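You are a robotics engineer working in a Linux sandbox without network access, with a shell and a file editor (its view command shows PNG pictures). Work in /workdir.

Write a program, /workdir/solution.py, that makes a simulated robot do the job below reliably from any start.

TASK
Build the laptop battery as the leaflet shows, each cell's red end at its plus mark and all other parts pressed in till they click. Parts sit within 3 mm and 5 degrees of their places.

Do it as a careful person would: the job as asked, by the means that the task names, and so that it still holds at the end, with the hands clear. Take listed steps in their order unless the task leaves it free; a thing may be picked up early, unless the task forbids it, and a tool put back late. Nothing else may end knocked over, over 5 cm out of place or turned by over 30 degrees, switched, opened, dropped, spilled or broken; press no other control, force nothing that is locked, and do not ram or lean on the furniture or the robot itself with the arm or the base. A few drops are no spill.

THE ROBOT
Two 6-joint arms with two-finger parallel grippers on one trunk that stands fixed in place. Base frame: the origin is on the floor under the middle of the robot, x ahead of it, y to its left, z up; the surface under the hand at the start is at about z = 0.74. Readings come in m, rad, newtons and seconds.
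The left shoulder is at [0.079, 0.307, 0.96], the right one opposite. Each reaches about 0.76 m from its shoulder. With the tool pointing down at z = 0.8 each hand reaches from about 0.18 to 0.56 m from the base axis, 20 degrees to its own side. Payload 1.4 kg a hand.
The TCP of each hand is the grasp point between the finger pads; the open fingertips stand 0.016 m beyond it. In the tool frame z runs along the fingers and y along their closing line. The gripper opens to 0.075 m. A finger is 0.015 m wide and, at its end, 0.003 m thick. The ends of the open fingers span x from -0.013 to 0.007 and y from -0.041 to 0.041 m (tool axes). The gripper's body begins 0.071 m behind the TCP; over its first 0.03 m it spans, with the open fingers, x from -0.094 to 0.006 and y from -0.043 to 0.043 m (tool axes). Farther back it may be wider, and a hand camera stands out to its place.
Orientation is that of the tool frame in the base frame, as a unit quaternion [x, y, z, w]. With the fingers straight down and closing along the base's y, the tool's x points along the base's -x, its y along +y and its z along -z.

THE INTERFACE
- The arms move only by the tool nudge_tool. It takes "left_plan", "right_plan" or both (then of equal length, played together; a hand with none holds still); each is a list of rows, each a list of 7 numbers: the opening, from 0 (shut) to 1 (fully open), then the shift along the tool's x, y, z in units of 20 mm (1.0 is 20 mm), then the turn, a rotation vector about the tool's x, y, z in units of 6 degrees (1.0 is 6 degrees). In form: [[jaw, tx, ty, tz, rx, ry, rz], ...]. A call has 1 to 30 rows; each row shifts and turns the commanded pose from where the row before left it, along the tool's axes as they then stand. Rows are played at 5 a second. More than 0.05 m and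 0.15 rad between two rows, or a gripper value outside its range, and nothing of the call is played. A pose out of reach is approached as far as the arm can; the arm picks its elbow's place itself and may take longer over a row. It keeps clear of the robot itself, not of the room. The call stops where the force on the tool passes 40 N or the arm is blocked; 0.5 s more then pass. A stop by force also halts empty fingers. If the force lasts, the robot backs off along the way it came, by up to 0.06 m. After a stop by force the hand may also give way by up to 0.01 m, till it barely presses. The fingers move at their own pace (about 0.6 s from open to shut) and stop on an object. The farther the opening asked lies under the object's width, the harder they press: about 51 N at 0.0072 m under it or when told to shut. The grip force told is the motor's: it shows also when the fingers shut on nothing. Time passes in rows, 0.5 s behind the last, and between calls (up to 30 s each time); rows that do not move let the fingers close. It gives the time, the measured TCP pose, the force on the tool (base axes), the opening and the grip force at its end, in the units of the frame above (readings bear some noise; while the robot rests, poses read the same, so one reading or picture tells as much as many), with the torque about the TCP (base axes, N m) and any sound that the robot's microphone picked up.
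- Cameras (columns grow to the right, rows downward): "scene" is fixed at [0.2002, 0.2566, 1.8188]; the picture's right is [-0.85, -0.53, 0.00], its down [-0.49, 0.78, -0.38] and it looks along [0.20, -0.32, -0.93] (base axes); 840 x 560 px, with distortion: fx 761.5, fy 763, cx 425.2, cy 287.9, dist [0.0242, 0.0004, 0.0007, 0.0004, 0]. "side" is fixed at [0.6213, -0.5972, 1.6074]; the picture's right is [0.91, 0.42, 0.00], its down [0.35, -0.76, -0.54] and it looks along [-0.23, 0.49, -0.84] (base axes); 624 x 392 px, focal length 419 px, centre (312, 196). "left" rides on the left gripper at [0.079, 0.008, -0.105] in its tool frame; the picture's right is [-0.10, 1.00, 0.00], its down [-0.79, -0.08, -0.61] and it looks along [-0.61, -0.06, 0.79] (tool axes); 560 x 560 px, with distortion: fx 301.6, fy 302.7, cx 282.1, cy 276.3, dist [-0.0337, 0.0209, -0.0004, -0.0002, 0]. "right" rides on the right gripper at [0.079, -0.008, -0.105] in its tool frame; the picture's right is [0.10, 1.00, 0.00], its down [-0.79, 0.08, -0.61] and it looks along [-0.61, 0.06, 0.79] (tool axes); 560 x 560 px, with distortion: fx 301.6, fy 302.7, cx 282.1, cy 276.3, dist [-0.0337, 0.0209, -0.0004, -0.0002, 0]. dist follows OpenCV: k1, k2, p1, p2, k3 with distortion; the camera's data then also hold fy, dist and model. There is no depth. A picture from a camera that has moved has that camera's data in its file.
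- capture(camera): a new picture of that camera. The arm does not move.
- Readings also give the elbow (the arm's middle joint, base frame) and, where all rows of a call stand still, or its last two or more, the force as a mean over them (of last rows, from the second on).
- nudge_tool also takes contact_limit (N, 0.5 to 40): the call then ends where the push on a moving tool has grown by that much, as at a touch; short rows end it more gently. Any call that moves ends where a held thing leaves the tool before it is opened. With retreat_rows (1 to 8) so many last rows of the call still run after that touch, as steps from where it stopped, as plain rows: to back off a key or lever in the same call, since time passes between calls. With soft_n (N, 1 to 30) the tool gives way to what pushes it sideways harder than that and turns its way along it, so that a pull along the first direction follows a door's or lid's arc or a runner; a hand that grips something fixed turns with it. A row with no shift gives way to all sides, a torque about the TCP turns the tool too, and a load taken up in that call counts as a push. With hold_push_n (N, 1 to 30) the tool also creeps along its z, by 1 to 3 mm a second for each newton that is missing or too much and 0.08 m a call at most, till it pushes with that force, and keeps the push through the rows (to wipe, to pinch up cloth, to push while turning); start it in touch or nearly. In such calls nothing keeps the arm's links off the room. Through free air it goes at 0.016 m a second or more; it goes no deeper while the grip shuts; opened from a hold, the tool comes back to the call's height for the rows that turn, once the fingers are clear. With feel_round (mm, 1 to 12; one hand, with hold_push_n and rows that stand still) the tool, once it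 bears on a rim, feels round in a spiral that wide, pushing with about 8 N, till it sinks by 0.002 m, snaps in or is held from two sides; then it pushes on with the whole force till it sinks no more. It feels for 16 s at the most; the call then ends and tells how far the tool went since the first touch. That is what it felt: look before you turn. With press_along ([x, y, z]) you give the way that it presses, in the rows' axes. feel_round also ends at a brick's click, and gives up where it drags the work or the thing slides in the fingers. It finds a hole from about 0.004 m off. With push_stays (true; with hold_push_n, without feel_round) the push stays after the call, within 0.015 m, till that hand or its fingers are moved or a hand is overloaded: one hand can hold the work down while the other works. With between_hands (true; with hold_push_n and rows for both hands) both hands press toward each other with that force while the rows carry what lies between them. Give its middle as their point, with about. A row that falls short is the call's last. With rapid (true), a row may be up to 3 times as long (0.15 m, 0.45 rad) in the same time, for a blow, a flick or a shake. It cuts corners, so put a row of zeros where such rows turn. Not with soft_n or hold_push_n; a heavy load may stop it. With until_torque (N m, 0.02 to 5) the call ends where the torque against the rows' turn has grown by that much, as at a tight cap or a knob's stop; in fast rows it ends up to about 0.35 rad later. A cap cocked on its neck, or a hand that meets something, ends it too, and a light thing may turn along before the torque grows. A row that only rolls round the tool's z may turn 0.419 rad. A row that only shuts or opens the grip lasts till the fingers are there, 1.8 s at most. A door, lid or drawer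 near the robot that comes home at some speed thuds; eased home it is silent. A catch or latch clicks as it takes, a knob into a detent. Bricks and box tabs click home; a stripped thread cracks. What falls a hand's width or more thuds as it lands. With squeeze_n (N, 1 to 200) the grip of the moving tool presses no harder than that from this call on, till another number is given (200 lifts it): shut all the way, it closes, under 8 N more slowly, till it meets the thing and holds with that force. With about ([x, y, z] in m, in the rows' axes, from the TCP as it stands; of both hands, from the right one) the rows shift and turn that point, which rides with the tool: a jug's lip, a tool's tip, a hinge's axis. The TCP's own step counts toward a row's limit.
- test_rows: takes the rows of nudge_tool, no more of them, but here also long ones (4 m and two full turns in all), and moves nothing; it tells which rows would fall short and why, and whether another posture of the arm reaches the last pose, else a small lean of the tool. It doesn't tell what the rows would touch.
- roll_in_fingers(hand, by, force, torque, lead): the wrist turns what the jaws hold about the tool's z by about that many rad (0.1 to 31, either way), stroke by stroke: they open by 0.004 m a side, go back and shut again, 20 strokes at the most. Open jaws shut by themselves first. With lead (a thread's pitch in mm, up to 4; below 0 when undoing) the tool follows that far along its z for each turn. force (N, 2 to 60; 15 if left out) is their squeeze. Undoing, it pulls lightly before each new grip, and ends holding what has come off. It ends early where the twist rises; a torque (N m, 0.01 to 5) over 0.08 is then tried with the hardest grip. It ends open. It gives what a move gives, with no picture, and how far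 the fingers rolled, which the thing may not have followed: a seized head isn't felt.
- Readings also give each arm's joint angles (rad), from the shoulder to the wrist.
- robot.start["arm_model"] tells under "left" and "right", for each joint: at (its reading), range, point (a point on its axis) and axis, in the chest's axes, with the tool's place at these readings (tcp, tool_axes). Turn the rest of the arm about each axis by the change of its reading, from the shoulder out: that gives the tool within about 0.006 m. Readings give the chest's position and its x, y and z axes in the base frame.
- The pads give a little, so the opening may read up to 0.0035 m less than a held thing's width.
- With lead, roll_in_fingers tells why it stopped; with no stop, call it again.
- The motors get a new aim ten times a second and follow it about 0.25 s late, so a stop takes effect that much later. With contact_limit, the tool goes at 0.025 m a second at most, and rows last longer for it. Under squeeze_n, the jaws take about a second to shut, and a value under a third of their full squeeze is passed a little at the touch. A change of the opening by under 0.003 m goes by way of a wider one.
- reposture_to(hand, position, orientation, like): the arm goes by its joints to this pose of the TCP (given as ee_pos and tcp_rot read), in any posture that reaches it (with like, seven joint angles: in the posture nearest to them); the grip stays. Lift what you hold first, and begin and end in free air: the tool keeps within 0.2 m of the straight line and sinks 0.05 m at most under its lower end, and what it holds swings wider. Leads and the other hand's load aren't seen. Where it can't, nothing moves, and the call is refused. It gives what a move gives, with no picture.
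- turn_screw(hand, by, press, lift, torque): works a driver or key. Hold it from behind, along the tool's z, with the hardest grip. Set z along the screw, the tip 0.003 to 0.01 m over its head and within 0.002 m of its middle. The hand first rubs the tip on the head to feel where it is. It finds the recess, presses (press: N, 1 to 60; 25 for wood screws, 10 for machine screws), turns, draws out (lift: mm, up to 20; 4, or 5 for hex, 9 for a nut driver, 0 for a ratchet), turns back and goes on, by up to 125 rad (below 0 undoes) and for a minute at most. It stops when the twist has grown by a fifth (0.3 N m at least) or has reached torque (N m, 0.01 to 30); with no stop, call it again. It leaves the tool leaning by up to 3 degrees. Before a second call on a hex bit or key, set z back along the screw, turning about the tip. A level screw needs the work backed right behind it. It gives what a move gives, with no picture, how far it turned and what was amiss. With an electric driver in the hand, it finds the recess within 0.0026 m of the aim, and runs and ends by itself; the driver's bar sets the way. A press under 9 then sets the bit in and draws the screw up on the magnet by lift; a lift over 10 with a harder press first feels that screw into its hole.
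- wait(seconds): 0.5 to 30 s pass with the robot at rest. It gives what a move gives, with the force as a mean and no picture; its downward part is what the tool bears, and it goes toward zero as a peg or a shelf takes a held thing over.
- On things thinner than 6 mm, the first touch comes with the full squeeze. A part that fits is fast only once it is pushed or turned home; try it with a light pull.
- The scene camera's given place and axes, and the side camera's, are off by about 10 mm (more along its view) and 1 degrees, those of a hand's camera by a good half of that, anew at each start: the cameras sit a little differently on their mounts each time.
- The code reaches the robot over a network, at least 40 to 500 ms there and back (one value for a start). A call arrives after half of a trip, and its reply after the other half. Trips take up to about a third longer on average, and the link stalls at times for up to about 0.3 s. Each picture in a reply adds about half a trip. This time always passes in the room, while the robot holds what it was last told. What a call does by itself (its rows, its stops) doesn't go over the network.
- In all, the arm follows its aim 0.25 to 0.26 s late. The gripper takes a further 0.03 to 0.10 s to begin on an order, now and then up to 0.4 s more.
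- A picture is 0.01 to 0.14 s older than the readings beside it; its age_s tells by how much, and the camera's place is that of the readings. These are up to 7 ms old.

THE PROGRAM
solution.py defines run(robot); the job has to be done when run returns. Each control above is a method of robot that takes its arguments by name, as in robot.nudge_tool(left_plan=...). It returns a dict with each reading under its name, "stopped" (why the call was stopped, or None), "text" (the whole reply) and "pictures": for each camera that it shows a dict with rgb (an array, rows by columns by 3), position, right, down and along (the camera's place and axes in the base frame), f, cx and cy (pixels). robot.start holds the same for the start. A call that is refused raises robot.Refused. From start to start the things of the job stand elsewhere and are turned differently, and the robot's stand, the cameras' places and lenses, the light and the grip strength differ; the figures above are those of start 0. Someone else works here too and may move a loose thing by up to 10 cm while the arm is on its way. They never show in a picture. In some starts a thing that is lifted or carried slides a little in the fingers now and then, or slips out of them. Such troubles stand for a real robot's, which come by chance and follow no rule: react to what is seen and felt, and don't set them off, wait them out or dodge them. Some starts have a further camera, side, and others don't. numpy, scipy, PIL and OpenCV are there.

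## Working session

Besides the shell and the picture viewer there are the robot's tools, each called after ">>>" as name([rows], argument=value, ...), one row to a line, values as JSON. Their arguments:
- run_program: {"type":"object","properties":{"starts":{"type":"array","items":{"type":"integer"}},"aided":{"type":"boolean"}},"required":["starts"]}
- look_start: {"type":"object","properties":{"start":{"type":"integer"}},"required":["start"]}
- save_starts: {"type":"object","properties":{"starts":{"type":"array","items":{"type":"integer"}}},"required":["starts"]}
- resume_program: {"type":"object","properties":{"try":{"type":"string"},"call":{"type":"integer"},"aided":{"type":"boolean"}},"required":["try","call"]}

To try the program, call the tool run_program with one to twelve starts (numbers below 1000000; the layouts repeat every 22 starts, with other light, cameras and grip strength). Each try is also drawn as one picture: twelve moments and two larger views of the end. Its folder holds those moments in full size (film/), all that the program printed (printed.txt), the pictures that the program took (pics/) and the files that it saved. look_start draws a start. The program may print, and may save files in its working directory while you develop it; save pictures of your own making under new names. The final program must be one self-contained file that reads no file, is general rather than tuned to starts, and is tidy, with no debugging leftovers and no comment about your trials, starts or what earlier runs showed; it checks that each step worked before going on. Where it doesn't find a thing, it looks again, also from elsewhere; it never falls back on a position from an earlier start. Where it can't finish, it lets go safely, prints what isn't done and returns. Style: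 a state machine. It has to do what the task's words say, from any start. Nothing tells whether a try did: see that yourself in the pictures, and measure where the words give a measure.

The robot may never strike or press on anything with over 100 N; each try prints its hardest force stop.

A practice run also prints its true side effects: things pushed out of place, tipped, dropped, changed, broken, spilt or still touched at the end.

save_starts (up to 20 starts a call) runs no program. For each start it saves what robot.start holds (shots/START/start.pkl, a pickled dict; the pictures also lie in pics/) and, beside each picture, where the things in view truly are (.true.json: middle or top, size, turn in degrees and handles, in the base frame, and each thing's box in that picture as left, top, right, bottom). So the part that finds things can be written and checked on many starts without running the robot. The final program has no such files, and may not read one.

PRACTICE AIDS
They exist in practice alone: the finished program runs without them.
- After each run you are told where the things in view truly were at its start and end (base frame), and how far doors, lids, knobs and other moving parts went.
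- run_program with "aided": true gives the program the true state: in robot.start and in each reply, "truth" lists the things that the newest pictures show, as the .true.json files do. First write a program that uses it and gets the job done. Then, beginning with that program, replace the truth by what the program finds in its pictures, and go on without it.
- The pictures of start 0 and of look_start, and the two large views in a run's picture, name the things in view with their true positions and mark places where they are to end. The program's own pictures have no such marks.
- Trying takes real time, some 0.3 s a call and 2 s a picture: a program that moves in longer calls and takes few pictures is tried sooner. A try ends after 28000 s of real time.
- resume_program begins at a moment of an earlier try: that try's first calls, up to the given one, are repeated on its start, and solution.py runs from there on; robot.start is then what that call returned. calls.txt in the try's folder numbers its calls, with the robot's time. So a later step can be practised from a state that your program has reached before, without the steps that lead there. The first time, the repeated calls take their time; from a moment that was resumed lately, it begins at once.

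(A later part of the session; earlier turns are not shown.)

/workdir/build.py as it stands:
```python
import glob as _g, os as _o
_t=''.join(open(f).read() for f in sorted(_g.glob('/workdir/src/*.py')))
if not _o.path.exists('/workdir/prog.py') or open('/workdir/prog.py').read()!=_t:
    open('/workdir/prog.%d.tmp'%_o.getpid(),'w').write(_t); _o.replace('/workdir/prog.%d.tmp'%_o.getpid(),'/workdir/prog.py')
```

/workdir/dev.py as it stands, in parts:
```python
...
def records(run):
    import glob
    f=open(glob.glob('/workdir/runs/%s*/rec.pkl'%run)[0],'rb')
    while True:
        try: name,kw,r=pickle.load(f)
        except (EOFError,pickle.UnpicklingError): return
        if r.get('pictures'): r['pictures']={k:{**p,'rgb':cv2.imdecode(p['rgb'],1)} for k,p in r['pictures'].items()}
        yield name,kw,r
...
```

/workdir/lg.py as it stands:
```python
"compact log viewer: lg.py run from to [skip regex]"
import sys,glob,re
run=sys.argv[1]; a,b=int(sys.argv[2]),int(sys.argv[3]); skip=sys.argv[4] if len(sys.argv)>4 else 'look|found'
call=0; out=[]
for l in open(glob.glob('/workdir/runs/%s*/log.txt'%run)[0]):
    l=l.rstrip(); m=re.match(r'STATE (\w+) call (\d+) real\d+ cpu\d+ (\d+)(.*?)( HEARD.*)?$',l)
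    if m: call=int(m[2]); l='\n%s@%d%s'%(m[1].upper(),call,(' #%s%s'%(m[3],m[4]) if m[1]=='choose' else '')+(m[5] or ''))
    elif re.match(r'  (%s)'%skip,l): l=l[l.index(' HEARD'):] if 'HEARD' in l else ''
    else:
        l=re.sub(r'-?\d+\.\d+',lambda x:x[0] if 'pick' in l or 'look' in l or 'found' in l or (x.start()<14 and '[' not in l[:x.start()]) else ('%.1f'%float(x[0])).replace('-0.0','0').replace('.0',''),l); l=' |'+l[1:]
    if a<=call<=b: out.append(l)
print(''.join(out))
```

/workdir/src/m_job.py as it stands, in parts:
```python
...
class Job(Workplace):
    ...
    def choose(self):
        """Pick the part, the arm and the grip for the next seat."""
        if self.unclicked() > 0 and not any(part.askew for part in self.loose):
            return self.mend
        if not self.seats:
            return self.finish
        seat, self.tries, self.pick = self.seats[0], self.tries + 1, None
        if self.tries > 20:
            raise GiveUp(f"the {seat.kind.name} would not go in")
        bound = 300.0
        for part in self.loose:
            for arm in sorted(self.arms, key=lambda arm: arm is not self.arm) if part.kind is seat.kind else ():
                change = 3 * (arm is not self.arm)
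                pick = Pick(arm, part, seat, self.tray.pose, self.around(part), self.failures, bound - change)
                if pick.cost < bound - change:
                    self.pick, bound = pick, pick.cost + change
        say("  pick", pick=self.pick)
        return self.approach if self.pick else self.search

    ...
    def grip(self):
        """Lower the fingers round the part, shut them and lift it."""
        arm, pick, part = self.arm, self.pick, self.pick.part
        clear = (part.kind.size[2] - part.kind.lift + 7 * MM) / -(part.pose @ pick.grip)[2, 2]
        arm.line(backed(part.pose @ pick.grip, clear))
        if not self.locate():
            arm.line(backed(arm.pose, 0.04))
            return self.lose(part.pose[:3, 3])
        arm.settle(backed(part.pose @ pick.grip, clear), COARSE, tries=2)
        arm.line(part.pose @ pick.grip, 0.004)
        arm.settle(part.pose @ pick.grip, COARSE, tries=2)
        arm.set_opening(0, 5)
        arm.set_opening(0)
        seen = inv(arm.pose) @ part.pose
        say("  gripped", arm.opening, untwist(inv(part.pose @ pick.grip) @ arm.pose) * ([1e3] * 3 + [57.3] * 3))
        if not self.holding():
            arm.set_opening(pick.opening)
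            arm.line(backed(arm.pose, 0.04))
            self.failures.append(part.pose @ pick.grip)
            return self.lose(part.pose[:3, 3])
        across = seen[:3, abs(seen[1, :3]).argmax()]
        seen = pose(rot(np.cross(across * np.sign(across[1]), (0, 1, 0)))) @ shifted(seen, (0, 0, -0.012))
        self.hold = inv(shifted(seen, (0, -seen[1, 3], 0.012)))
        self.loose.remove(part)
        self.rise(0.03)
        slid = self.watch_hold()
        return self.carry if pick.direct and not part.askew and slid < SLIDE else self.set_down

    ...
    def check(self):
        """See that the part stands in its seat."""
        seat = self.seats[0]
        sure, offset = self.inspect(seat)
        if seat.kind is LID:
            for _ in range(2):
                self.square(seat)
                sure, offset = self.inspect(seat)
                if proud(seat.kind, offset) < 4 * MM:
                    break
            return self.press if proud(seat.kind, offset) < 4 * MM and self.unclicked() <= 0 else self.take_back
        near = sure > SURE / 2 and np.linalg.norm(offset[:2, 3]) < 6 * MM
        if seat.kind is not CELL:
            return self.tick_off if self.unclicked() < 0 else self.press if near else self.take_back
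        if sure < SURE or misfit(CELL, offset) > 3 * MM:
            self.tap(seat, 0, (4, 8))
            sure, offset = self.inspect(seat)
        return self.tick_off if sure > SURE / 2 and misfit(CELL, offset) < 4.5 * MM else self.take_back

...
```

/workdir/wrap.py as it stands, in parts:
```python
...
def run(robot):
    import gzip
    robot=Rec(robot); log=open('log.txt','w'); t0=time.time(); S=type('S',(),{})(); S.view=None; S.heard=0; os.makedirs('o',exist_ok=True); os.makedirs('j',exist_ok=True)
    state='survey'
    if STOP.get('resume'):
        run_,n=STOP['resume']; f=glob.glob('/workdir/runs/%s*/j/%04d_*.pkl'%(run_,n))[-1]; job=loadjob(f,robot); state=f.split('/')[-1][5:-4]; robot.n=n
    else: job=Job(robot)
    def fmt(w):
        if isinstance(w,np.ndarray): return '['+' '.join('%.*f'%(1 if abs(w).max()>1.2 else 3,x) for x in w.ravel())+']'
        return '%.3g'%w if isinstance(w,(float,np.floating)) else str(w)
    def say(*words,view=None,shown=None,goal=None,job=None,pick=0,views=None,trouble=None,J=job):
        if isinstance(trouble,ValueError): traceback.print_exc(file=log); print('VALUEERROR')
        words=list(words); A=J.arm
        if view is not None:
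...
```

View /workdir/v/a.png

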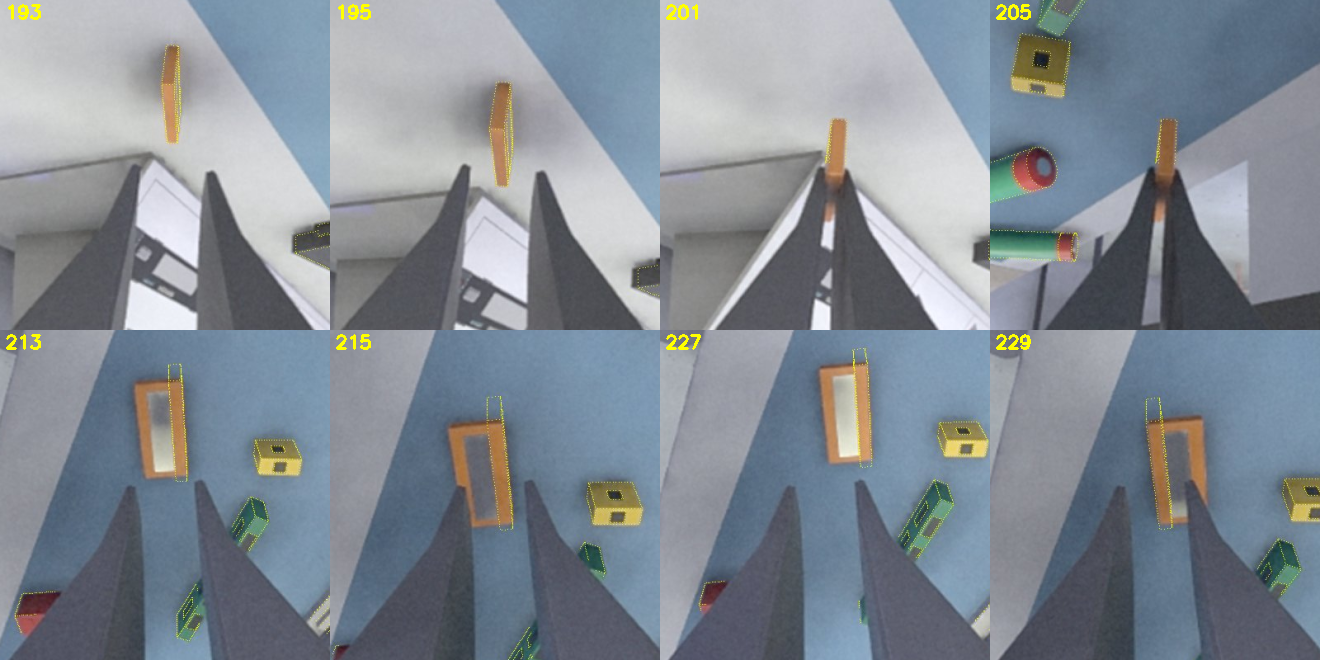

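```bash
cd /workdir; cat t18.py | head -20; python t18.py 033_start6 204 213; cat src/g_cal.py
```

```text
"t18.py run from to [job pickle call]: command against reading"
exec(open('wrap.py').read())
run=sys.argv[1]; a,b=int(sys.argv[2]),int(sys.argv[3]); off=int(sys.argv[4]) if len(sys.argv)>4 else 0
for i,(n,kw,r) in enumerate(records(run)):
    i+=off
    if n=='start':
        if off: job=loadjob(glob.glob('runs/%s*/j/%04d_*'%(run,off))[0]); A={x.hand:[x.kin,x.command] for x in job.arms}
        else:
            A={}
            for h in ('left','right'):
                k=Kinematics(r["arm_model"][h], pose(np.array(r["chest axes"]).T, r["chest position"])); A[h]=[k,k.tool.copy()]
        t=r['clock']; continue
    if n=='reposture_to': h=kw['hand']; A[h][1]=pose(Rotation.from_quat(kw['orientation']).as_matrix(),kw['position']); rows=[]
    if n=='nudge_tool':
        h=[x for x in kw if x.endswith('_plan')][0][:-5]; rows=kw[h+'_plan']
        for row in rows: A[h][1]=A[h][1]@twist(np.r_[np.array(row[1:4])*0.02,np.array(row[4:])*6*DEGREE])
    if n!='capture' and a<=i<=b:
        k=A[h][0]; q=np.array(r[h+'_joint angles'])[Kinematics.JOINTS]; qc=k.inverse(A[h][1])
        print(i,n[:5],len(rows),'%.1fs'%(r['clock']-t-0.2*len(rows)),'cmd',(A[h][1][:3,3]*1e3).round(1),'read-cmd',((r[h+'_ee_pos']-A[h][1][:3,3])*1e3).round(1),'q',q[1:4].round(2),'cmd-q',((qc-q)*1e3).round(),'F',r[h+'_force'],r['stopped'] or '')
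    t=r.get('clock',t)
204 nudge 4 0.6s cmd [272.6  26.6 791.3] read-cmd [2.6 1.6 4.6] q [0.61 1.79 0.63] cmd-q [-0. 10.  7. -6. -9. -9.] F [0.8, -0.2, 1.4] 
206 nudge 5 0.9s cmd [272.2  25.7 768.4] read-cmd [2.8 2.8 5.4] q [0.66 1.81 0.56] cmd-q [ -1.  10.  12. -11.  -5.   6.] F [-0.1, 0.4, 0.6] 
207 nudge 7 0.6s cmd [273.3  24.4 755.2] read-cmd [ 3.   6.7 11. ] q [0.68 1.82 0.51] cmd-q [-1. 23. 10. -8.  8.  0.] F [-0.7, -1.1, 1.4] 
208 nudge 2 0.8s cmd [273.3  24.4 755.2] read-cmd [1.1 4.3 5.7] q [0.69 1.82 0.51] cmd-q [-1.  9. 10. -8.  7.  0.] F [-0.1, 0.0, 0.9] 
209 nudge 6 0.6s cmd [280.4  30.6 798.7] read-cmd [-4.8 -2.2 -9.1] q [0.63 1.8  0.6 ] cmd-q [ -5. -19. -12.  14.  -0.  -5.] F [0.4, -0.5, -0.7] 
210 nudge 4 1.2s cmd [281.   30.1 819.8] read-cmd [-5.  -1.7 -8.8] q [0.58 1.77 0.67] cmd-q [ -5. -16. -12.   9.  -0.  -5.] F [-0.4, -0.2, -0.9] 
211 nudge 27 0.7s cmd [ 258.5 -395.   974.8] read-cmd [ 0.3  2.4 -5.3] q [0.07 1.82 1.37] cmd-q [ -5. -14. -12.   7.   8.   8.] F [-0.8, 0.1, -1.2] 
212 nudge 18 0.6s cmd [265.4  58.9 813. ] read-cmd [-0.6  0.9  3.9] q [0.55 1.82 0.84] cmd-q [  2.   9.   1. -12.  -1. -11.] F [-0.2, 0.5, 0.4] 


# ---------------------------------------------------------------- what the readings do not tell

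class Estimate:
    """One Kalman filter for all that the hand cameras measure: both arms' faults and where things lie."""

    def __init__(self):
        self.x, self.P = np.zeros(0), np.zeros((0, 0))

    def add(self, deviations):
        old = len(self.x)
        self.x = np.r_[self.x, np.zeros(len(deviations))]
        self.P = np.pad(self.P, (0, len(deviations))) + np.diag(np.r_[np.zeros(old), deviations] ** 2)
        return slice(old, len(self.x))

    def share(self, spans, covariance):
        """Let several groups of values be off by one and the same amount."""
        for a in spans:
            for b in spans:
                self.P[a.start:a.start + 6, b.start:b.start + 6] += covariance

    def fade(self, span, keep, deviations):
        """Keep that share of some values, and let them vary by the deviations anew."""
        self.x[span] *= keep
        self.P[span] *= keep
        self.P[:, span] *= keep
        self.P[span, span] += np.diag(np.asarray(deviations) ** 2)

    def expect(self, arm, mark, noise):
        """How the mark's pose in the tool's frame changes with the values, and its covariance."""
        arm.calibration.arrive(arm.q)
        H = np.zeros((6, len(self.x)))
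        H[:, arm.calibration.span] = -arm.calibration.slope(arm.q, arm.side)
        H[:, mark.span] = carry(inv(arm.pose) @ pose(None, mark.pose[:3, 3]))[:, [0, 1, 5]]
        return H, H @ self.P @ H.T + Calibration.NOISE + noise

    def take(self, arm, mark, seen, information, noise=0):
        """Take in that the mark is seen at this pose in the tool's frame."""
        start = self.x.copy()
        for _ in range(3):
            H, S = self.expect(arm, mark, noise)
            miss = untwist(seen @ inv(mark.pose) @ arm.pose) + H @ (self.x - start)
            self.x = start + self.P @ H.T @ np.linalg.solve(S, miss)
        self.P = self.P - self.P @ H.T @ information @ np.linalg.solve(np.eye(6) + S @ information, H @ self.P)
        self.P = (self.P + self.P.T) / 2

    def observe(self, arm, view, mark, shapes, others, noise, least):
        """Fit shapes (posed in the mark's frame) to a hand's picture; take the result in if enough edges match."""
        tool, body, S = arm.pose, mark.pose, self.expect(arm, mark, noise)[1]
        view.T = tool @ arm.mount
        to_body = carry(inv(body) @ tool)
        pixels = view.focal[0] * math.sqrt(np.trace((to_body @ S @ to_body.T)[:2, :2])) / gap(view.T, body)[0]
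        reaches = [r for r in (24, 12, 6) if r < 6 * pixels + 3] + [3, 2]
        M, share, information = fit_motion(view, [(s, body @ T) for s, T in shapes], others, tool, S, reaches)
        if share >= least:
            self.take(arm, mark, inv(tool) @ M @ body, information, noise)
            view.T = arm.pose @ arm.mount
        return share


class Mark:
    """A thing that lies flat, in the filter: its shift and turn on its support."""

    def __init__(self, estimate):
        self.estimate, self.span, self.start = estimate, estimate.add(np.zeros(3)), np.eye(4)

    @property
    def pose(self):
        x, y, turn = self.estimate.x[self.span]
        return pose(rot_z(turn) @ self.start[:3, :3], self.start[:3, 3] + (x, y, 0))

    def put(self, T, shift, turn):
        self.start = T.copy()
        self.estimate.fade(self.span, 0.0, (shift, shift, turn))

    def loosen(self, shift, turn):
        self.estimate.fade(self.span, 1.0, (shift, shift, turn))


class Calibration:
    """Where the tool truly is at given joint readings.

    The rows of its values: the arm's stand, the tool's seat, and for each joint an offset, the sag under weight,
    the backlash, a scale error, and a remainder that holds only near the present posture."""

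    PRIOR = np.array([[3, 3, 3, 4, 4, 5], [1.5, 1.5, 1.5, 8, 8, 8], [15, 25, 25, 35, 35, 35],
                      [0.1, 2, 3, 15, 20, 1], [2, 2, 2, 2, 2, 2], [8, 8, 8, 8, 8, 8], [1, 1, 1.2, 2, 2, 2]]) * 1e-3
    MASSES = ((1, 1.2), (2, 1.0), (3, 0.45), (5, 0.9))
    NOISE = doubt(0.25, 0.25, 0.25, 0.1, 0.1, 0.1)

    def __init__(self, kinematics, estimate):
        self.kin = k = kinematics
        self.estimate, self.span = estimate, estimate.add(self.PRIOR.ravel())
        self.x[4] = -0.001
        self.centres = [(k.points[1] + k.points[2]) / 2, (k.points[2] + k.points[3]) / 2, k.points[4],
                        apply(k.tool, (-0.04, 0, -0.11))]
        self.usual_load = self.load(k.at)
        self.last = k.at

    @property
    def x(self):
        return self.estimate.x[self.span].reshape(7, 6)

    def load(self, q):
        """The torque of the arm's weight on each joint."""
        frames = np.array(self.kin.frames(q))
        axes = np.einsum("jab,jb->ja", frames[:, :3, :3], self.kin.axes)
        points = np.einsum("jab,jb->ja", frames[:, :3, :3], self.kin.points) + frames[:, :3, 3]
        torque = np.zeros(6)
        for (link, mass), centre in zip(self.MASSES, self.centres):
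            lever = apply(frames[link], centre) - points
            torque[:link + 1] += 9.81 * mass * (lever[:, 0] * axes[:, 1] - lever[:, 1] * axes[:, 0])[:link + 1]
        return torque

    def nearness(self, q):
        return math.exp(-np.linalg.norm(q - self.last) / 0.6)

    def factors(self, q, side):
        return np.array([np.ones(6), self.load(q) - self.usual_load, side, q - self.kin.at, np.full(6, self.nearness(q))])

    def true_pose(self, q, side):
        x = self.x
        return twist(x[0]) @ self.kin.forward(q + (x[2:] * self.factors(q, side)).sum(0)) @ twist(x[1])

    def as_read(self, T):
        """True poses, less the faults of the arm's stand and the tool's seat."""
        return inv(twist(self.x[0])) @ T @ inv(twist(self.x[1]))

    def readings(self, T, side):
        """The joint readings at which the tool truly is at T."""
        true = self.kin.inverse(self.as_read(T))
        q = true - self.x[2]
        for _ in range(2):
            q = true - (self.x[2:] * self.factors(q, side)).sum(0)
        return q

    def slope(self, q, side):
        """How the tool's pose (in its own axes) changes with each fault."""
        factors = self.factors(q, side)
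        true = q + (self.x[2:] * factors).sum(0)
        T = self.kin.forward(true)
        J = np.kron(np.eye(2), T[:3, :3].T) @ self.kin.jacobian(true)
        return np.hstack([carry(inv(T)), np.eye(6)] + [J * f for f in factors])

    def arrive(self, q):
        """Let the local remainder fade with the way travelled."""
        keep = self.nearness(q)
        self.estimate.fade(slice(self.span.stop - 6, self.span.stop), keep, math.sqrt(1 - keep ** 2) * self.PRIOR[6])
        self.last = q
```

```bash
cd /workdir; cat > ev.py <<'E'
"ev.py runprefix...: irregular events per part"
import sys,glob,re
for pre in sys.argv[1:]:
  for d in sorted(glob.glob('/workdir/runs/%s*/'%pre)):
    out=[]; cur=None; n=None; call=0
    try: L=open(d+'log.txt').read().split('\n')
    except: continue
    for l in L:
        m=re.match(r'STATE (\w+) call (\d+) real\d+ cpu\d+ (\d+) ?(.*?)( HEARD.*)?$',l)
        if m:
            call=int(m[2])
            if m[3]!=n: n=m[3]; cur=[n+':'+(m[4].split() or [''])[-1][:5]+'@%d'%call]; out.append(cur); seen={}
            s=m[1]; seen[s]=seen.get(s,0)+1
            if s in('search','set_down','mend','take_back','recover','abandon','examine'): cur.append(s[:5].upper()+'@%d'%call)
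            elif s=='insert' and seen[s]>1: cur.append('ins')
            elif s=='approach' and prev=='choose' and prev2=='approach': cur.append('moved')
            prev2=globals().get('prev'); prev=s
        elif cur is not None:
            w=l.split()
            if not w: continue
            if w[0]=='pick' and 'STAGED' in l: cur.append('stg%.0f'%float(w[2]))
            elif w[0]=='pick' and len(w)>2 and float(w[2])>40: cur.append('cost%.0f'%float(w[2]))
            elif w[0]=='astray': cur.append('astray%.0f'%float(w[1]))
            elif w[0]=='rub': cur.append('r')
            elif w[0]=='again': cur.append('a')
            elif w[0]=='tapped' and cur[0].split(':')[1].startswith('cell'): cur.append('t')
            elif w[0]=='pinched': cur.append('p')
            elif w[0]=='gripped' and float(w[1])<0.002: cur.append('EMPTY')
            elif w[0]=='JOLT': cur.append(l.strip()[5:60])
            elif w[0]=='hold':
                x=float(l.split('[')[1].split()[0])
                if abs(x)>1.6 or float(w[1])<0.3: cur.append('h%.1f/%.1f'%(x,float(w[1])))
            elif w[0]=='Traceback': cur.append('TRACEBACK')
        if cur is not None and 'pop' in l: cur.append('POP')
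    print(d.split('/')[-2],'|',' | '.join(re.sub(r'(r )+r',lambda m:'r%d'%m[0].count('r'),' '.join(c)) for c in out if len(c)>1 and c[1:]!=['p'])[:1500])
E
python ev.py 033_start0 033_start1 033_start2 033_start4 033_start5; grep -h found runs/033_start6/log.txt | tail -12 | cut -c1-200
```

```text
033_start0 | 2:plate@134 r | 3:plate@166 r6 | 4:board@204 r5 | 5:block@236 h-1.8/0.6 SET_D@250 r4 ins r3 | 7:senso@334 stg30 SET_D@345 | 8:cell@386 POP | 9:cell@405 MEND@405 a t a t POP | 10:cell@442 MEND@442 a t a t POP | 11:cell@480 MEND@480 a t a t POP | 12:cell@521 MEND@521 a t a t | 13:cell@563 stg50 h2.2/0.5 SET_D@572 POP | 14:lid@604 MEND@604 a a POP a a a a p | 16:tab@725 stg52 SET_D@740 h-1.9/0.5 r3 ins r4 | 17:pad@790 h2.0/0.6 SET_D@803
033_start1 | 2:plate@150 r6 | 3:plate@185 r3 | 6:gauge@276 r3 ins r4 | 9:cell@374 h3.3/0.4 SET_D@385 Jolt('stopped in row 6 (right hand): the held thing lef RECOV@406 SEARC@406 | 11:cell@458 POP | 12:cell@481 MEND@481 a t a t | 14:lid@548 cost58 h-2.0/0.9 p | 16:tab@616 h2.5/0.7 SET_D@627 | 17:pad@666 h-3.0/0.8 SET_D@680 | 18:pad@712 h0.2/0.2 r8
033_start2 | 0:plate@0 r6 | 1:plate@117 r7 | 3:plate@182 h1.8/0.6 SET_D@193 | 5:block@261 r | 7:senso@325 r3 | 9:cell@384 h0.2/0.2 SET_D@397 | 10:cell@427 h2.7/0.4 SET_D@437 | 11:cell@470 stg32 SET_D@483 | 12:cell@512 stg34 SET_D@525 | 13:cell@555 cost70 Jolt('stopped in row 2 (left hand): the held thing left RECOV@569 stg78 SET_D@584 h0.7/0.2 | 18:pad@739 h2.2/0.5 SET_D@749 h0.4/0.2 r7
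033_start4 | 3:plate@170 r | 4:board@203 SET_D@212 | 5:block@248 r3 ins h-0.2/0.3 SET_D@275 ins | 6:gauge@312 h2.2/0.8 SET_D@324 | 9:cell@410 h-5.1/0.7 SET_D@423 POP | 10:cell@449 MEND@449 a t a t | 11:cell@491 h-0.3/0.3 SET_D@501 h-0.2/0.3 | 13:cell@557 POP | 14:lid@585 MEND@585 a a cost52 stg69 moved h0.7/0.2 SET_D@619 h0.7/0.2 p | 16:tab@695 r | 17:pad@726 h-0.2/0.1 r10
033_start5 | 0:plate@0 r3 | 2:plate@152 r POP | 3:plate@187 stg48 SET_D@202 r | 5:block@283 r3 | 6:gauge@320 stg45 SET_D@331 r3 | 8:cell@407 h-1.7/0.8 SET_D@417 | 9:cell@448 h-1.8/0.6 SET_D@463 | 10:cell@494 POP | 11:cell@518 MEND@518 a t a t | 12:cell@563 t | 13:cell@597 cost42 | 14:lid@622 cost56 h-5.2/0.8 POP p TAKE_@657 SET_D@670 MEND@678 a a h-1.8/0.9 ins p | 16:tab@768 stg34 SET_D@782 | 18:pad@852 r7
  found contact plate [0.633 0.220 0.042 1.000] [0.445 0.227 0.045 0.000] [0.012 0.208 0.059 1.000]
  found contact plate [0.703 0.232 0.049 1.000] [0.662 0.220 0.042 1.000] [0.577 0.226 0.045 0.000]
  found contact plate [0.562 0.220 0.042 1.000] [0.472 0.227 0.045 0.000] [0.049 0.391 0.217 1.000]
  found contact plate [0.660 0.232 0.048 1.000] [0.622 0.226 0.045 0.000] [0.014 0.208 0.057 1.000]
  found contact plate [0.653 0.220 0.042 1.000] [0.471 0.227 0.045 0.000] [0.013 0.208 0.059 1.000]
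  found contact plate [0.740 0.233 0.048 1.000] [0.566 0.226 0.045 0.000] [0.018 0.209 0.056 1.000]
  found contact plate [0.713 0.220 0.042 1.000] [0.474 0.226 0.045 0.000] [0.012 0.208 0.055 1.000]
  found contact plate [0.724 0.233 0.048 1.000] [0.594 0.226 0.045 0.000] [0.015 0.208 0.056 1.000]
  found contact plate [0.683 0.220 0.041 1.000] [0.469 0.227 0.045 0.000] [0.007 0.211 0.061 1.000]
  found contact plate [0.683 0.233 0.048 1.000] [0.579 0.226 0.045 0.000] [0.019 0.209 0.056 1.000]
  found contact plate [0.676 0.220 0.042 1.000] [0.448 0.226 0.045 0.000] [0.012 0.206 0.058 1.000]
  found contact plate [0.735 0.233 0.048 1.000] [0.581 0.226 0.045 0.000] [0.013 0.392 0.229 0.000]
```

```bash
cd /workdir; export OMP_NUM_THREADS=1; python - <<'E'
exec(open('dev.py').read())
import collections,re
C=collections.Counter()
for s in (0,1,2,4,5):
    seq=[]
    for i,(n,kw,r) in enumerate(records('033_start%d'%s)):
        h=r.get('heard')
        if h: C[n,h]+=1; seq.append('%d%s'%(i,h[0].upper() if h in('snap','pop') else h))
        if h=='pop' and s==0 and len(seq)<10: print([l for l in r['text'].split('\n') if 'pop' in l])
        if r.get('stopped'): print(s,i,r['stopped'][:200])
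    print(s,' '.join(seq))
print(C)
E
python lg.py 033_start1 374 430 | cut -c1-400;  python lg.py 033_start2 555 600 | cut -c1-400; python lg.py 033_start5 622 740 | cut -c1-450
```

```text
['heard: pop']
0 107S 131S 163S 200S 231S 302S 331S 383S 403P 419S 440pop, pop 447S 456S 478P 494S 515P 537S 602pop, pop 609S 617S 619P 652S 694S 722S 786S 830S 861S
1 405 stopped in row 6 (right hand): the held thing left the tool; the commanded pose is now the measured one
1 115S 147S 182S 215S 246S 273S 319S 349S 479P 497S 587S 614S 663S 709S 733S
2 568 stopped in row 2 (left hand): the held thing left the tool; the commanded pose is now the measured one
2 114S 151S 179S 228S 258S 290S 322S 358S 648S 676S 706S 736S 778S
4 112S 139S 167S 200S 245S 310S 358S 387S 447P 464S 580P 599S 664S 693S 724S 748S 782S
5 123S 149S 177S 178P 184S 244S 280S 317S 374S 404S 516pop, pop 524S 534S 639pop, pop 684S 693S 724S 766S 818S 849S 891S
Counter({('nudge_tool', 'snap'): 81, ('nudge_tool', 'pop'): 8, ('nudge_tool', 'pop, pop'): 4})

TICK_OFF@374
CHOOSE@374 #9 cell | pick left 6.6 direct [0.341 0.214 0.750] yaw -84 tilt 12 toolyaw -84 open 30.0 w 18.0 along -0
APPROACH@374 | locate 0.708 [2.9 0.5 -1.7 0 -4.2 -0.4] | share 0.73
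GRIP@377 | locate 0.706 [1.1 -0.3 -1.3 0 -4.7 0.2] | share 0.748 | gripped 0.0167 [-0.1 -0.1 -0.5 -0.3 0.1 0.4] | hold 0.433 [3.3 -0.1 0 0 0 0] [26, 45]
SET_DOWN@385 | hold 0.452 [-0.1 -0.2 0 0 0 0.2] [49, 49] | lowered [-0.8 -0.8 0.8 0 0 0] F [-0.5 -0.2 4.1] | opened
CHOOSE@393 #9 cell | pick right 0 direct [0.283 -0.051 0.749] yaw -91 tilt 0 toolyaw 89 open 30.0 w 18.0 along 0
APPROACH@393 | locate 0.656 [-7 -3.3 -3.2 0 -2 -0.3] | share 0.812
GRIP@396 | locate 0.488 [-1.3 -0.4 -2.3 0 -1.7 0.1] | share 0.706 | gripped 0.0167 [0 0.1 0.9 0.2 -0.2 0.1] | JOLT Jolt('stopped in row 6 (right hand): the held thing left the tool; the commanded pose is now the measured one')
RECOVER@406
SEARCH@406
CHOOSE@410 #9 cell | pick right 0 direct [0.284 -0.048 0.749] yaw -93 tilt 0 toolyaw 87 open 30.0 w 18.0 along -0
APPROACH@410 | locate 0.636 [-1.6 0 -3.3 0 -1.8 -0.4] | share 0.8
GRIP@412 | locate 0.476 [-1.1 -0.3 -2 0 -2 0.1] | share 0.688 | gripped 0.0167 [0.4 0.6 2.7 -0.2 0.2 -0.2] | hold 0.664 [0.5 -0.2 0 0 0 -0.2] [203, 204]
CARRY@420 | hold 0.596 [0 -0.1 0 0 0 -0.2] [187, 187]
INSERT@422 | hold 0.624 [0 0 0 0 0 0] [182, 179] | settled [-0.6 0.7 18.3 0 0.4 0.1] F [-1.2 -0.8 -0.6]
RELEASE@428 | opened
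CHECK@430 | inspect 0.495 [-2.2 -0.2 0.4 0 0.8 0]

TICK_OFF@555
CHOOSE@555 #13 cell | pick left 70.4 direct [0.332 0.340 0.749] yaw -176 tilt 18 toolyaw 4 open 30.0 w 18.0 along 0
APPROACH@555 | locate 0.522 [-0.1 0.7 -2.3 0 -3.9 -0.3] | share 0.693
GRIP@559 | locate 0.393 [-0.6 0 -1.9 0 -2.8 0] | share 0.7 | JOLT Jolt('stopped in row 2 (left hand): the held thing left the tool; the commanded pose is now the measured one')
RECOVER@569
CHOOSE@570 #13 cell | pick left 78.4 STAGED [0.332 0.340 0.749] yaw -175 tilt 8 toolyaw -85 open 75.0 w 65.0 along 0
APPROACH@570 | locate 0.503 [1.2 3 -3.1 0 0.6 -0.7] | share 0.603
GRIP@574 | locate 0.52 [0.9 1.2 -4.1 0 0.1 0.3] | share 0.465 | gripped 0.0648 [-0.3 -0.6 1.2 0.1 0 -0.2] | hold 0.584 [1 -0.2 0 -0.1 0 -0.6] [146, 160]
SET_DOWN@584 | hold 0.196 [0.7 0 0 0 0 0.1] [88, 124] | lowered [0.5 0.5 2.1 0.3 0 -0.1] F [-0.9 0.7 2.2] | opened
CHOOSE@592 #13 cell | pick left 8.26e-13 direct [0.317 0.008 0.749] yaw -85 tilt 0 toolyaw -85 open 30.0 w 18.0 along 0
APPROACH@592 | locate 0.735 [-1.4 -1.1 -0.9 -0.1 2.1 3.1] | share 0.877
GRIP@594 | locate 0.62 [0.5 -0.1 -0.7 0 1.8 0.1] | share 0.84 | gripped 0.0168 [1.1 -0.2 -0.1 -0.3 0.5 0.1] | hold 0.651 [0.7 -0.2 0 0 0 0.3] [115, 149]

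TICK_OFF@622
CHOOSE@622 #14 lid | pick right 55.9 direct [0.627 -0.015 0.747] yaw -92 tilt 30 toolyaw -99 open 64.0 w 55.6 along 50
APPROACH@622 | locate 0.538 [-1.4 0.8 1.4 0.9 -0.2 0.3] | share 0.862
GRIP@625 | locate 0.529 [0.5 0 1.2 1.3 0.2 0] | share 0.88 | gripped 0.0552 [1.9 0.8 -3.5 -0.2 1.1 -0.1] | hold 0.803 [-5.2 -0.8 -0.4 -2.9 -0.3 0.5] [14, 218]
CARRY@634 | hold 0.746 [0.1 -0.1 0.3 -1.1 -0.2 0] [284, 302]
INSERT@638 HEARD pop, pop | hold 0.785 [0 0 0.2 0.3 -0.2 0] [203, 203] | settled [0.5 -0.6 10.7 0 -0.5 -0.1] F [-0.5 -0.8 -1]
RELEASE@644 | opened
CHECK@646 | inspect 0.247 [0.3 0.3 1.4 0.6 0.2 -0.1] | pinched 0.056 | inspect 0.412 [0.4 0.5 1.2 0.7 0 -0.1]
TAKE_BACK@657
CHOOSE@657 #14 lid | pick right 6.6 direct [0.509 -0.046 0.766] yaw -91 tilt 12 toolyaw 89 open 67.6 w 55.6 along 0
APPROACH@657 | locate 0.541 [0.1 -1 -1.3 0.3 -0.1 -0.1] | share 0.925
GRIP@662 | locate 0.504 [-1.1 -0.2 -1.7 0.3 0.1 0] | share 0.915 | gripped 0.0552 [0.4 0.3 0.9 0.1 -0.2 0] | hold 0.887 [0.4 0.1 -1 -0.2 0 -0.2] [205, 204]
SET_DOWN@670 | hold 0.856 [-0.1 0 0.1 -0.2 0 0] [178, 178] | lowered [0.5 0.2 1.4 0.3 -0.1 0.1] F [-1.2 0 4.9] | opened
CHOOSE@678 #14 lid
MEND@678 | again contact plate 106 | tap 6 [-1.1 0 -0.8] HEARD snap | tapped | again contact plate 35.5 | tap 6 [-2 -1.1 -1] HEARD snap | tapped
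CHOOSE@696 #14 lid | pick right 6.6 direct [0.364 -0.003 0.747] yaw -91 tilt 12 toolyaw 89 open 67.6 w 55.6 along 0
APPROACH@696 | locate 0.552 [-0.1 1.2 1.5 0.4 -0.1 0.2] | share 0.761
GRIP@699 | locate 0.485 [2 1.2 1.3 0.2 -0.1 0.1] | share 0.84 | gripped 0.0552 [-0.1 -0.8 0.3 0.2 -0.1 0] | hold 0.867 [-1.8 0.1 1.6 -0.5 0.1 0] [187, 190]
CARRY@708 | hold 0.909 [0 0 0 0 0 0] [197, 197]
INSERT@712 | hold 0.911 [0 0 -0.1 0.3 0 0] [240, 240] | settled [0.3 -0.1 11.8 -0.1 0.2 0.1] F [0.4 0.3 0.3]
RELEASE@716 | opened
CHECK@718 | inspect 0.522 [-0.7 3.2 4.7 -7 -0.1 0.1] | pinched 0.056 HEARD snap | inspect 0.509 [0.1 -0.1 1.3 0.4 -0.2 0.3]
PRESS@726 | tap 6 [-0.9 -3.3 -1.4] | tap 11 [-1 -3.1 -1.8] | tap 16 [-2 -3.3 -3.6] | tapped
TICK_OFF@736
CHOOSE@736 #15 locking tab | pick right 0.8 direct [0.379 -0.193 0.748] yaw 126 tilt 0 toolyaw -234 open 42.0 w 30.0 along 0
APPROACH@736 | locate 0.947 [-0.4 -0.7 2.1 0.1 0 -0.9] | share 1
GRIP@738 | locate 0.885 [-0.6 -0.2 1.3 0 -0.8 0] | share 1 | gripped 0.0288 [0.1 2.7 1 -0.3 0 -0.1] | hold 0.727 [0.9 0 0 0 0 0.1] [201, 201]
```

```bash
cd /workdir; python lg.py 033_start1 712 800 | cut -c1-900;  python lg.py 033_start2 760 800 | cut -c1-900; python lg.py 033_start4 726 752 | cut -c1-1100; python lg.py 033_start5 860 900 | cut -c1-900
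```

```text
TICK_OFF@712
CHOOSE@712 #18 grey pad | pick left 2.56e-07 direct [0.453 0.067 0.744] yaw 130 tilt 0 toolyaw -50 open 23.2 w 11.2 along -0
APPROACH@712 | locate 0.788 [1.6 0.2 0.5 -0.1 0.1 -1.5] | share 0.859
GRIP@715 | locate 0.508 [0 0 0.4 0 0.5 0] | share 1 | gripped 0.0099 [0.9 0.1 2.5 0.1 0.1 0.1] | hold 0.25 [0.2 0 0 0 0 0] [32, 32]
CARRY@723 | hold 0.575 [0.4 0 0 0 0 0] [93, 93]
INSERT@726 | hold 0.4 [-0.1 0 0 0 0 0] [62, 62] | settled [0.5 0.7 4 -0.1 -0.1 -0.3] F [2 -1 -0.2] | lowered [-0.4 0.6 2.1 -0.2 0.1 -0.2] F [0.7 -0.6 0.2] HEARD snap | rub [0.7 0 0] [-0.7 0.4 1.9 -0.1 0.1 -0.2] F [-0.4 0.4 2.1] | rub [1.1 0 0] [-0.6 0.1 1.9 0.1 -0.2 -0.2] F [-2 1.2 1.9] | rub [1.5 0 0] [-0.5 -0.2 1.7 0 -0.1 -0.2] F [-1.3 -0.8 3.7] | rub [1.9 0 0] [-0.3 -0.2 1.5 0.1 -0.1 -0.2] F [-1.5 -1.8 6.8] | rub [2.3 0 0] [-0.3 -0.4 1.7 0 -0.1 -0.2] F [-1.5 -0.9 4.7] | rub [0 1.9 0] [1.4 1.4 1.6 0 -0.1 -0.1] F [0.4 -1.5 1.4] | rub [0 2.3 0] [1.6 1.2 1.4 0 -0.1 -0.2] F [0.7 -3.8 3.4] | rub [0 2.7 0] [1.8 1.3 1.5 0 -0.1 -0.2] F [1.6 -4.8 3.2]
RELEASE@741 | opened
CHECK@743 | inspect 0.958 [1 0.2 2.5 0.2 1 0.2]
TICK_OFF@744
CHOOSE@744 #19
FINISH@744

GRIP@760 | locate 0.712 [-0.2 -0.1 -0.3 0.6 0.7 0.2] | share 0.833 | gripped 0.0098 [0.2 0.1 1.7 -0.1 0.1 0] | hold 0.2 [0.4 0.1 0 0 0 0] [40, 41]
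CARRY@769 | hold 0.65 [0.6 0.1 0 0 0 0] [76, 77]
INSERT@771 | hold 0.5 [0.1 0 0 0 0 0] [50, 51] | settled [-0.1 -0.3 5.5 -0.1 -0.2 0] F [-1.1 0.6 -0.6] | lowered [-0.6 -0.6 2.5 -0.2 0 0] F [-0.1 0.3 1.8] | rub [-0.7 -0.1 0] [-0.5 0 1.3 0 0 0.1] F [-0.1 0 2.8] HEARD snap | rub [-1.1 -0.1 0] [-0.5 0.3 1.6 0 0 0] F [2 -0.3 1.4] | rub [-1.5 -0.1 0] [0.1 1.8 0.9 0 0 0.2] F [1.8 1.3 1.4] | rub [-0.1 1.1 0] [-0.3 0.1 1.6 -0.1 -0.1 0.1] F [0.3 -0.6 0.8] | rub [-0.1 1.5 0] [0.2 0.4 1.5 -0.1 -0.1 0] F [1 -0.8 1.1] | rub [-0.1 1.9 0] [0.7 0.4 1.5 0 -0.1 0.1] F [0.7 -2.7 0.7] | rub [-0.2 2.3 0] [1.7 1 1.2 0.1 -0.2 0.1] F [2.3 -5.5 1]
RELEASE@784 | opened
CHECK@786 | inspect 0.964 [1 -0.1 2 0.4 0.9 -0.5]
TICK_OFF@787
CHOOSE@787 #19
FINISH@787

TICK_OFF@726
CHOOSE@726 #17 grey pad | pick right 2.13e-15 direct [0.376 -0.132 0.744] yaw 167 tilt 0 toolyaw -13 open 23.2 w 11.2 along -0
APPROACH@726 | locate 0.92 [0.4 0.9 0.8 0.2 0 0.6] | share 0.951
GRIP@728 | locate 0.779 [-0.1 -0.8 -0.4 -0.3 0.4 -1.6] | share 0.889 | gripped 0.0099 [1.3 -0.3 0.6 -0.1 0.1 0.2] | hold 0.15 [-0.2 0 0 0 0 0] [21, 29]
CARRY@738 | hold 0.725 [0.1 -0.1 0 0 0 0] [71, 71]
INSERT@740 | hold 0.725 [0 -0.1 0 0 0 0] [71, 71] | settled [0.3 0.4 4.7 0.2 0 0.1] F [0.1 0.2 -1.2] | lowered [0.1 0.3 2.5 0.3 0 -0.1] F [-1.3 0.5 2] | rub [0.7 0 0] [0.1 0.6 1.7 0.3 0 0.1] F [-0.2 1.5 0.9] HEARD snap | rub [1.1 0 0] [0.2 0.2 2.1 0.2 0 0] F [-0.4 2.1 -1.1] | rub [1.5 0 0] [0.1 0.4 1.2 0.3 0.1 0] F [-2.5 -0.2 3.7] | rub [1.9 0 0] [0.2 0.2 1.8 0.2 0 0.1] F [-1.2 2.3 -0.8] | rub [2.3 0 0] [0.1 0.1 1.6 0.2 0.1 0] F [-0.1 1.7 1.2] | rub [0 -1.9 0] [-0.3 1 1.2 0.3 0.1 0.1] F [0.4 3.6 0.1] | rub [0 -2.3 0] [-0.5 1 1.3 0.3 0.1 0.1] F [0.7 3.8 0.3] | rub [0 -2.7 0] [-0.7 0.9 1.1 0.3 0.1 0.1] F [1.5 3.5 0.2] | rub [0 -3.1 0] [-0.9 1.4 1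 0.3 0.2 0.1] F [2.1 4.7 0] | rub [0 -3.5 0] [-1.1 1.6 0.7 0.3 0.2 0.1] F [1.9 4.7 0.5]

CARRY@863 | hold 0.775 [0.7 0 0 0 0 0] [25, 25]
INSERT@866 | hold 0.725 [0.1 0.1 0 0 0 0] [20, 20] | settled [-0.5 -0.1 3.6 -0.1 0.1 0] F [1.5 -0.5 -0.5] | lowered [0.1 0.3 2.2 -0.1 0.1 0.1] F [-0.7 -1 0.4] | rub [0.7 0 0] [-0.4 0.3 1.1 0 0.2 0.1] F [-0.6 -0.4 2.3] | rub [1.1 0 0] [-0.7 -0.1 0.9 0.1 0.1 0.1] F [-3 -1.9 1.9] | rub [1.5 -0.1 0] [-0.8 -0.3 0.9 0.1 0.2 0.1] F [-3.4 -1.1 2.1] | rub [1.9 -0.1 0] [-0.4 -1.1 1.3 0 0.1 0] F [-0.5 1 5.5] | rub [2.3 -0.1 0] [-1.2 -2.5 0.8 -0.1 0 -0.2] F [-0.5 0.1 5.6] | rub [0.1 1.9 0] [-0.2 -1.5 0.6 -0.3 -0.5 -0.1] F [3.8 0.5 0.9] | rub [0.1 2.3 0] [4.3 2.4 0.3 -0.2 -0.3 0.5] F [-2.4 -3.1 1.4] | lowered [1.1 0.5 0.4 -0.3 -0.1 0.3] F [1 1.9 1.7]
RELEASE@881 | opened
CHECK@883 | inspect 0.823 [2.3 0.5 0.9 -1.2 0.5 -12.7]
PRESS@884 | tap 6 [1.1 0.3 -1.7] | tap 11 [0.5 -0.4 -3.5] | tap 16 [-0.6 -1 -4.6] | tapped HEARD snap
TICK_OFF@892
CHOOSE@892 #19
FINISH@892
```

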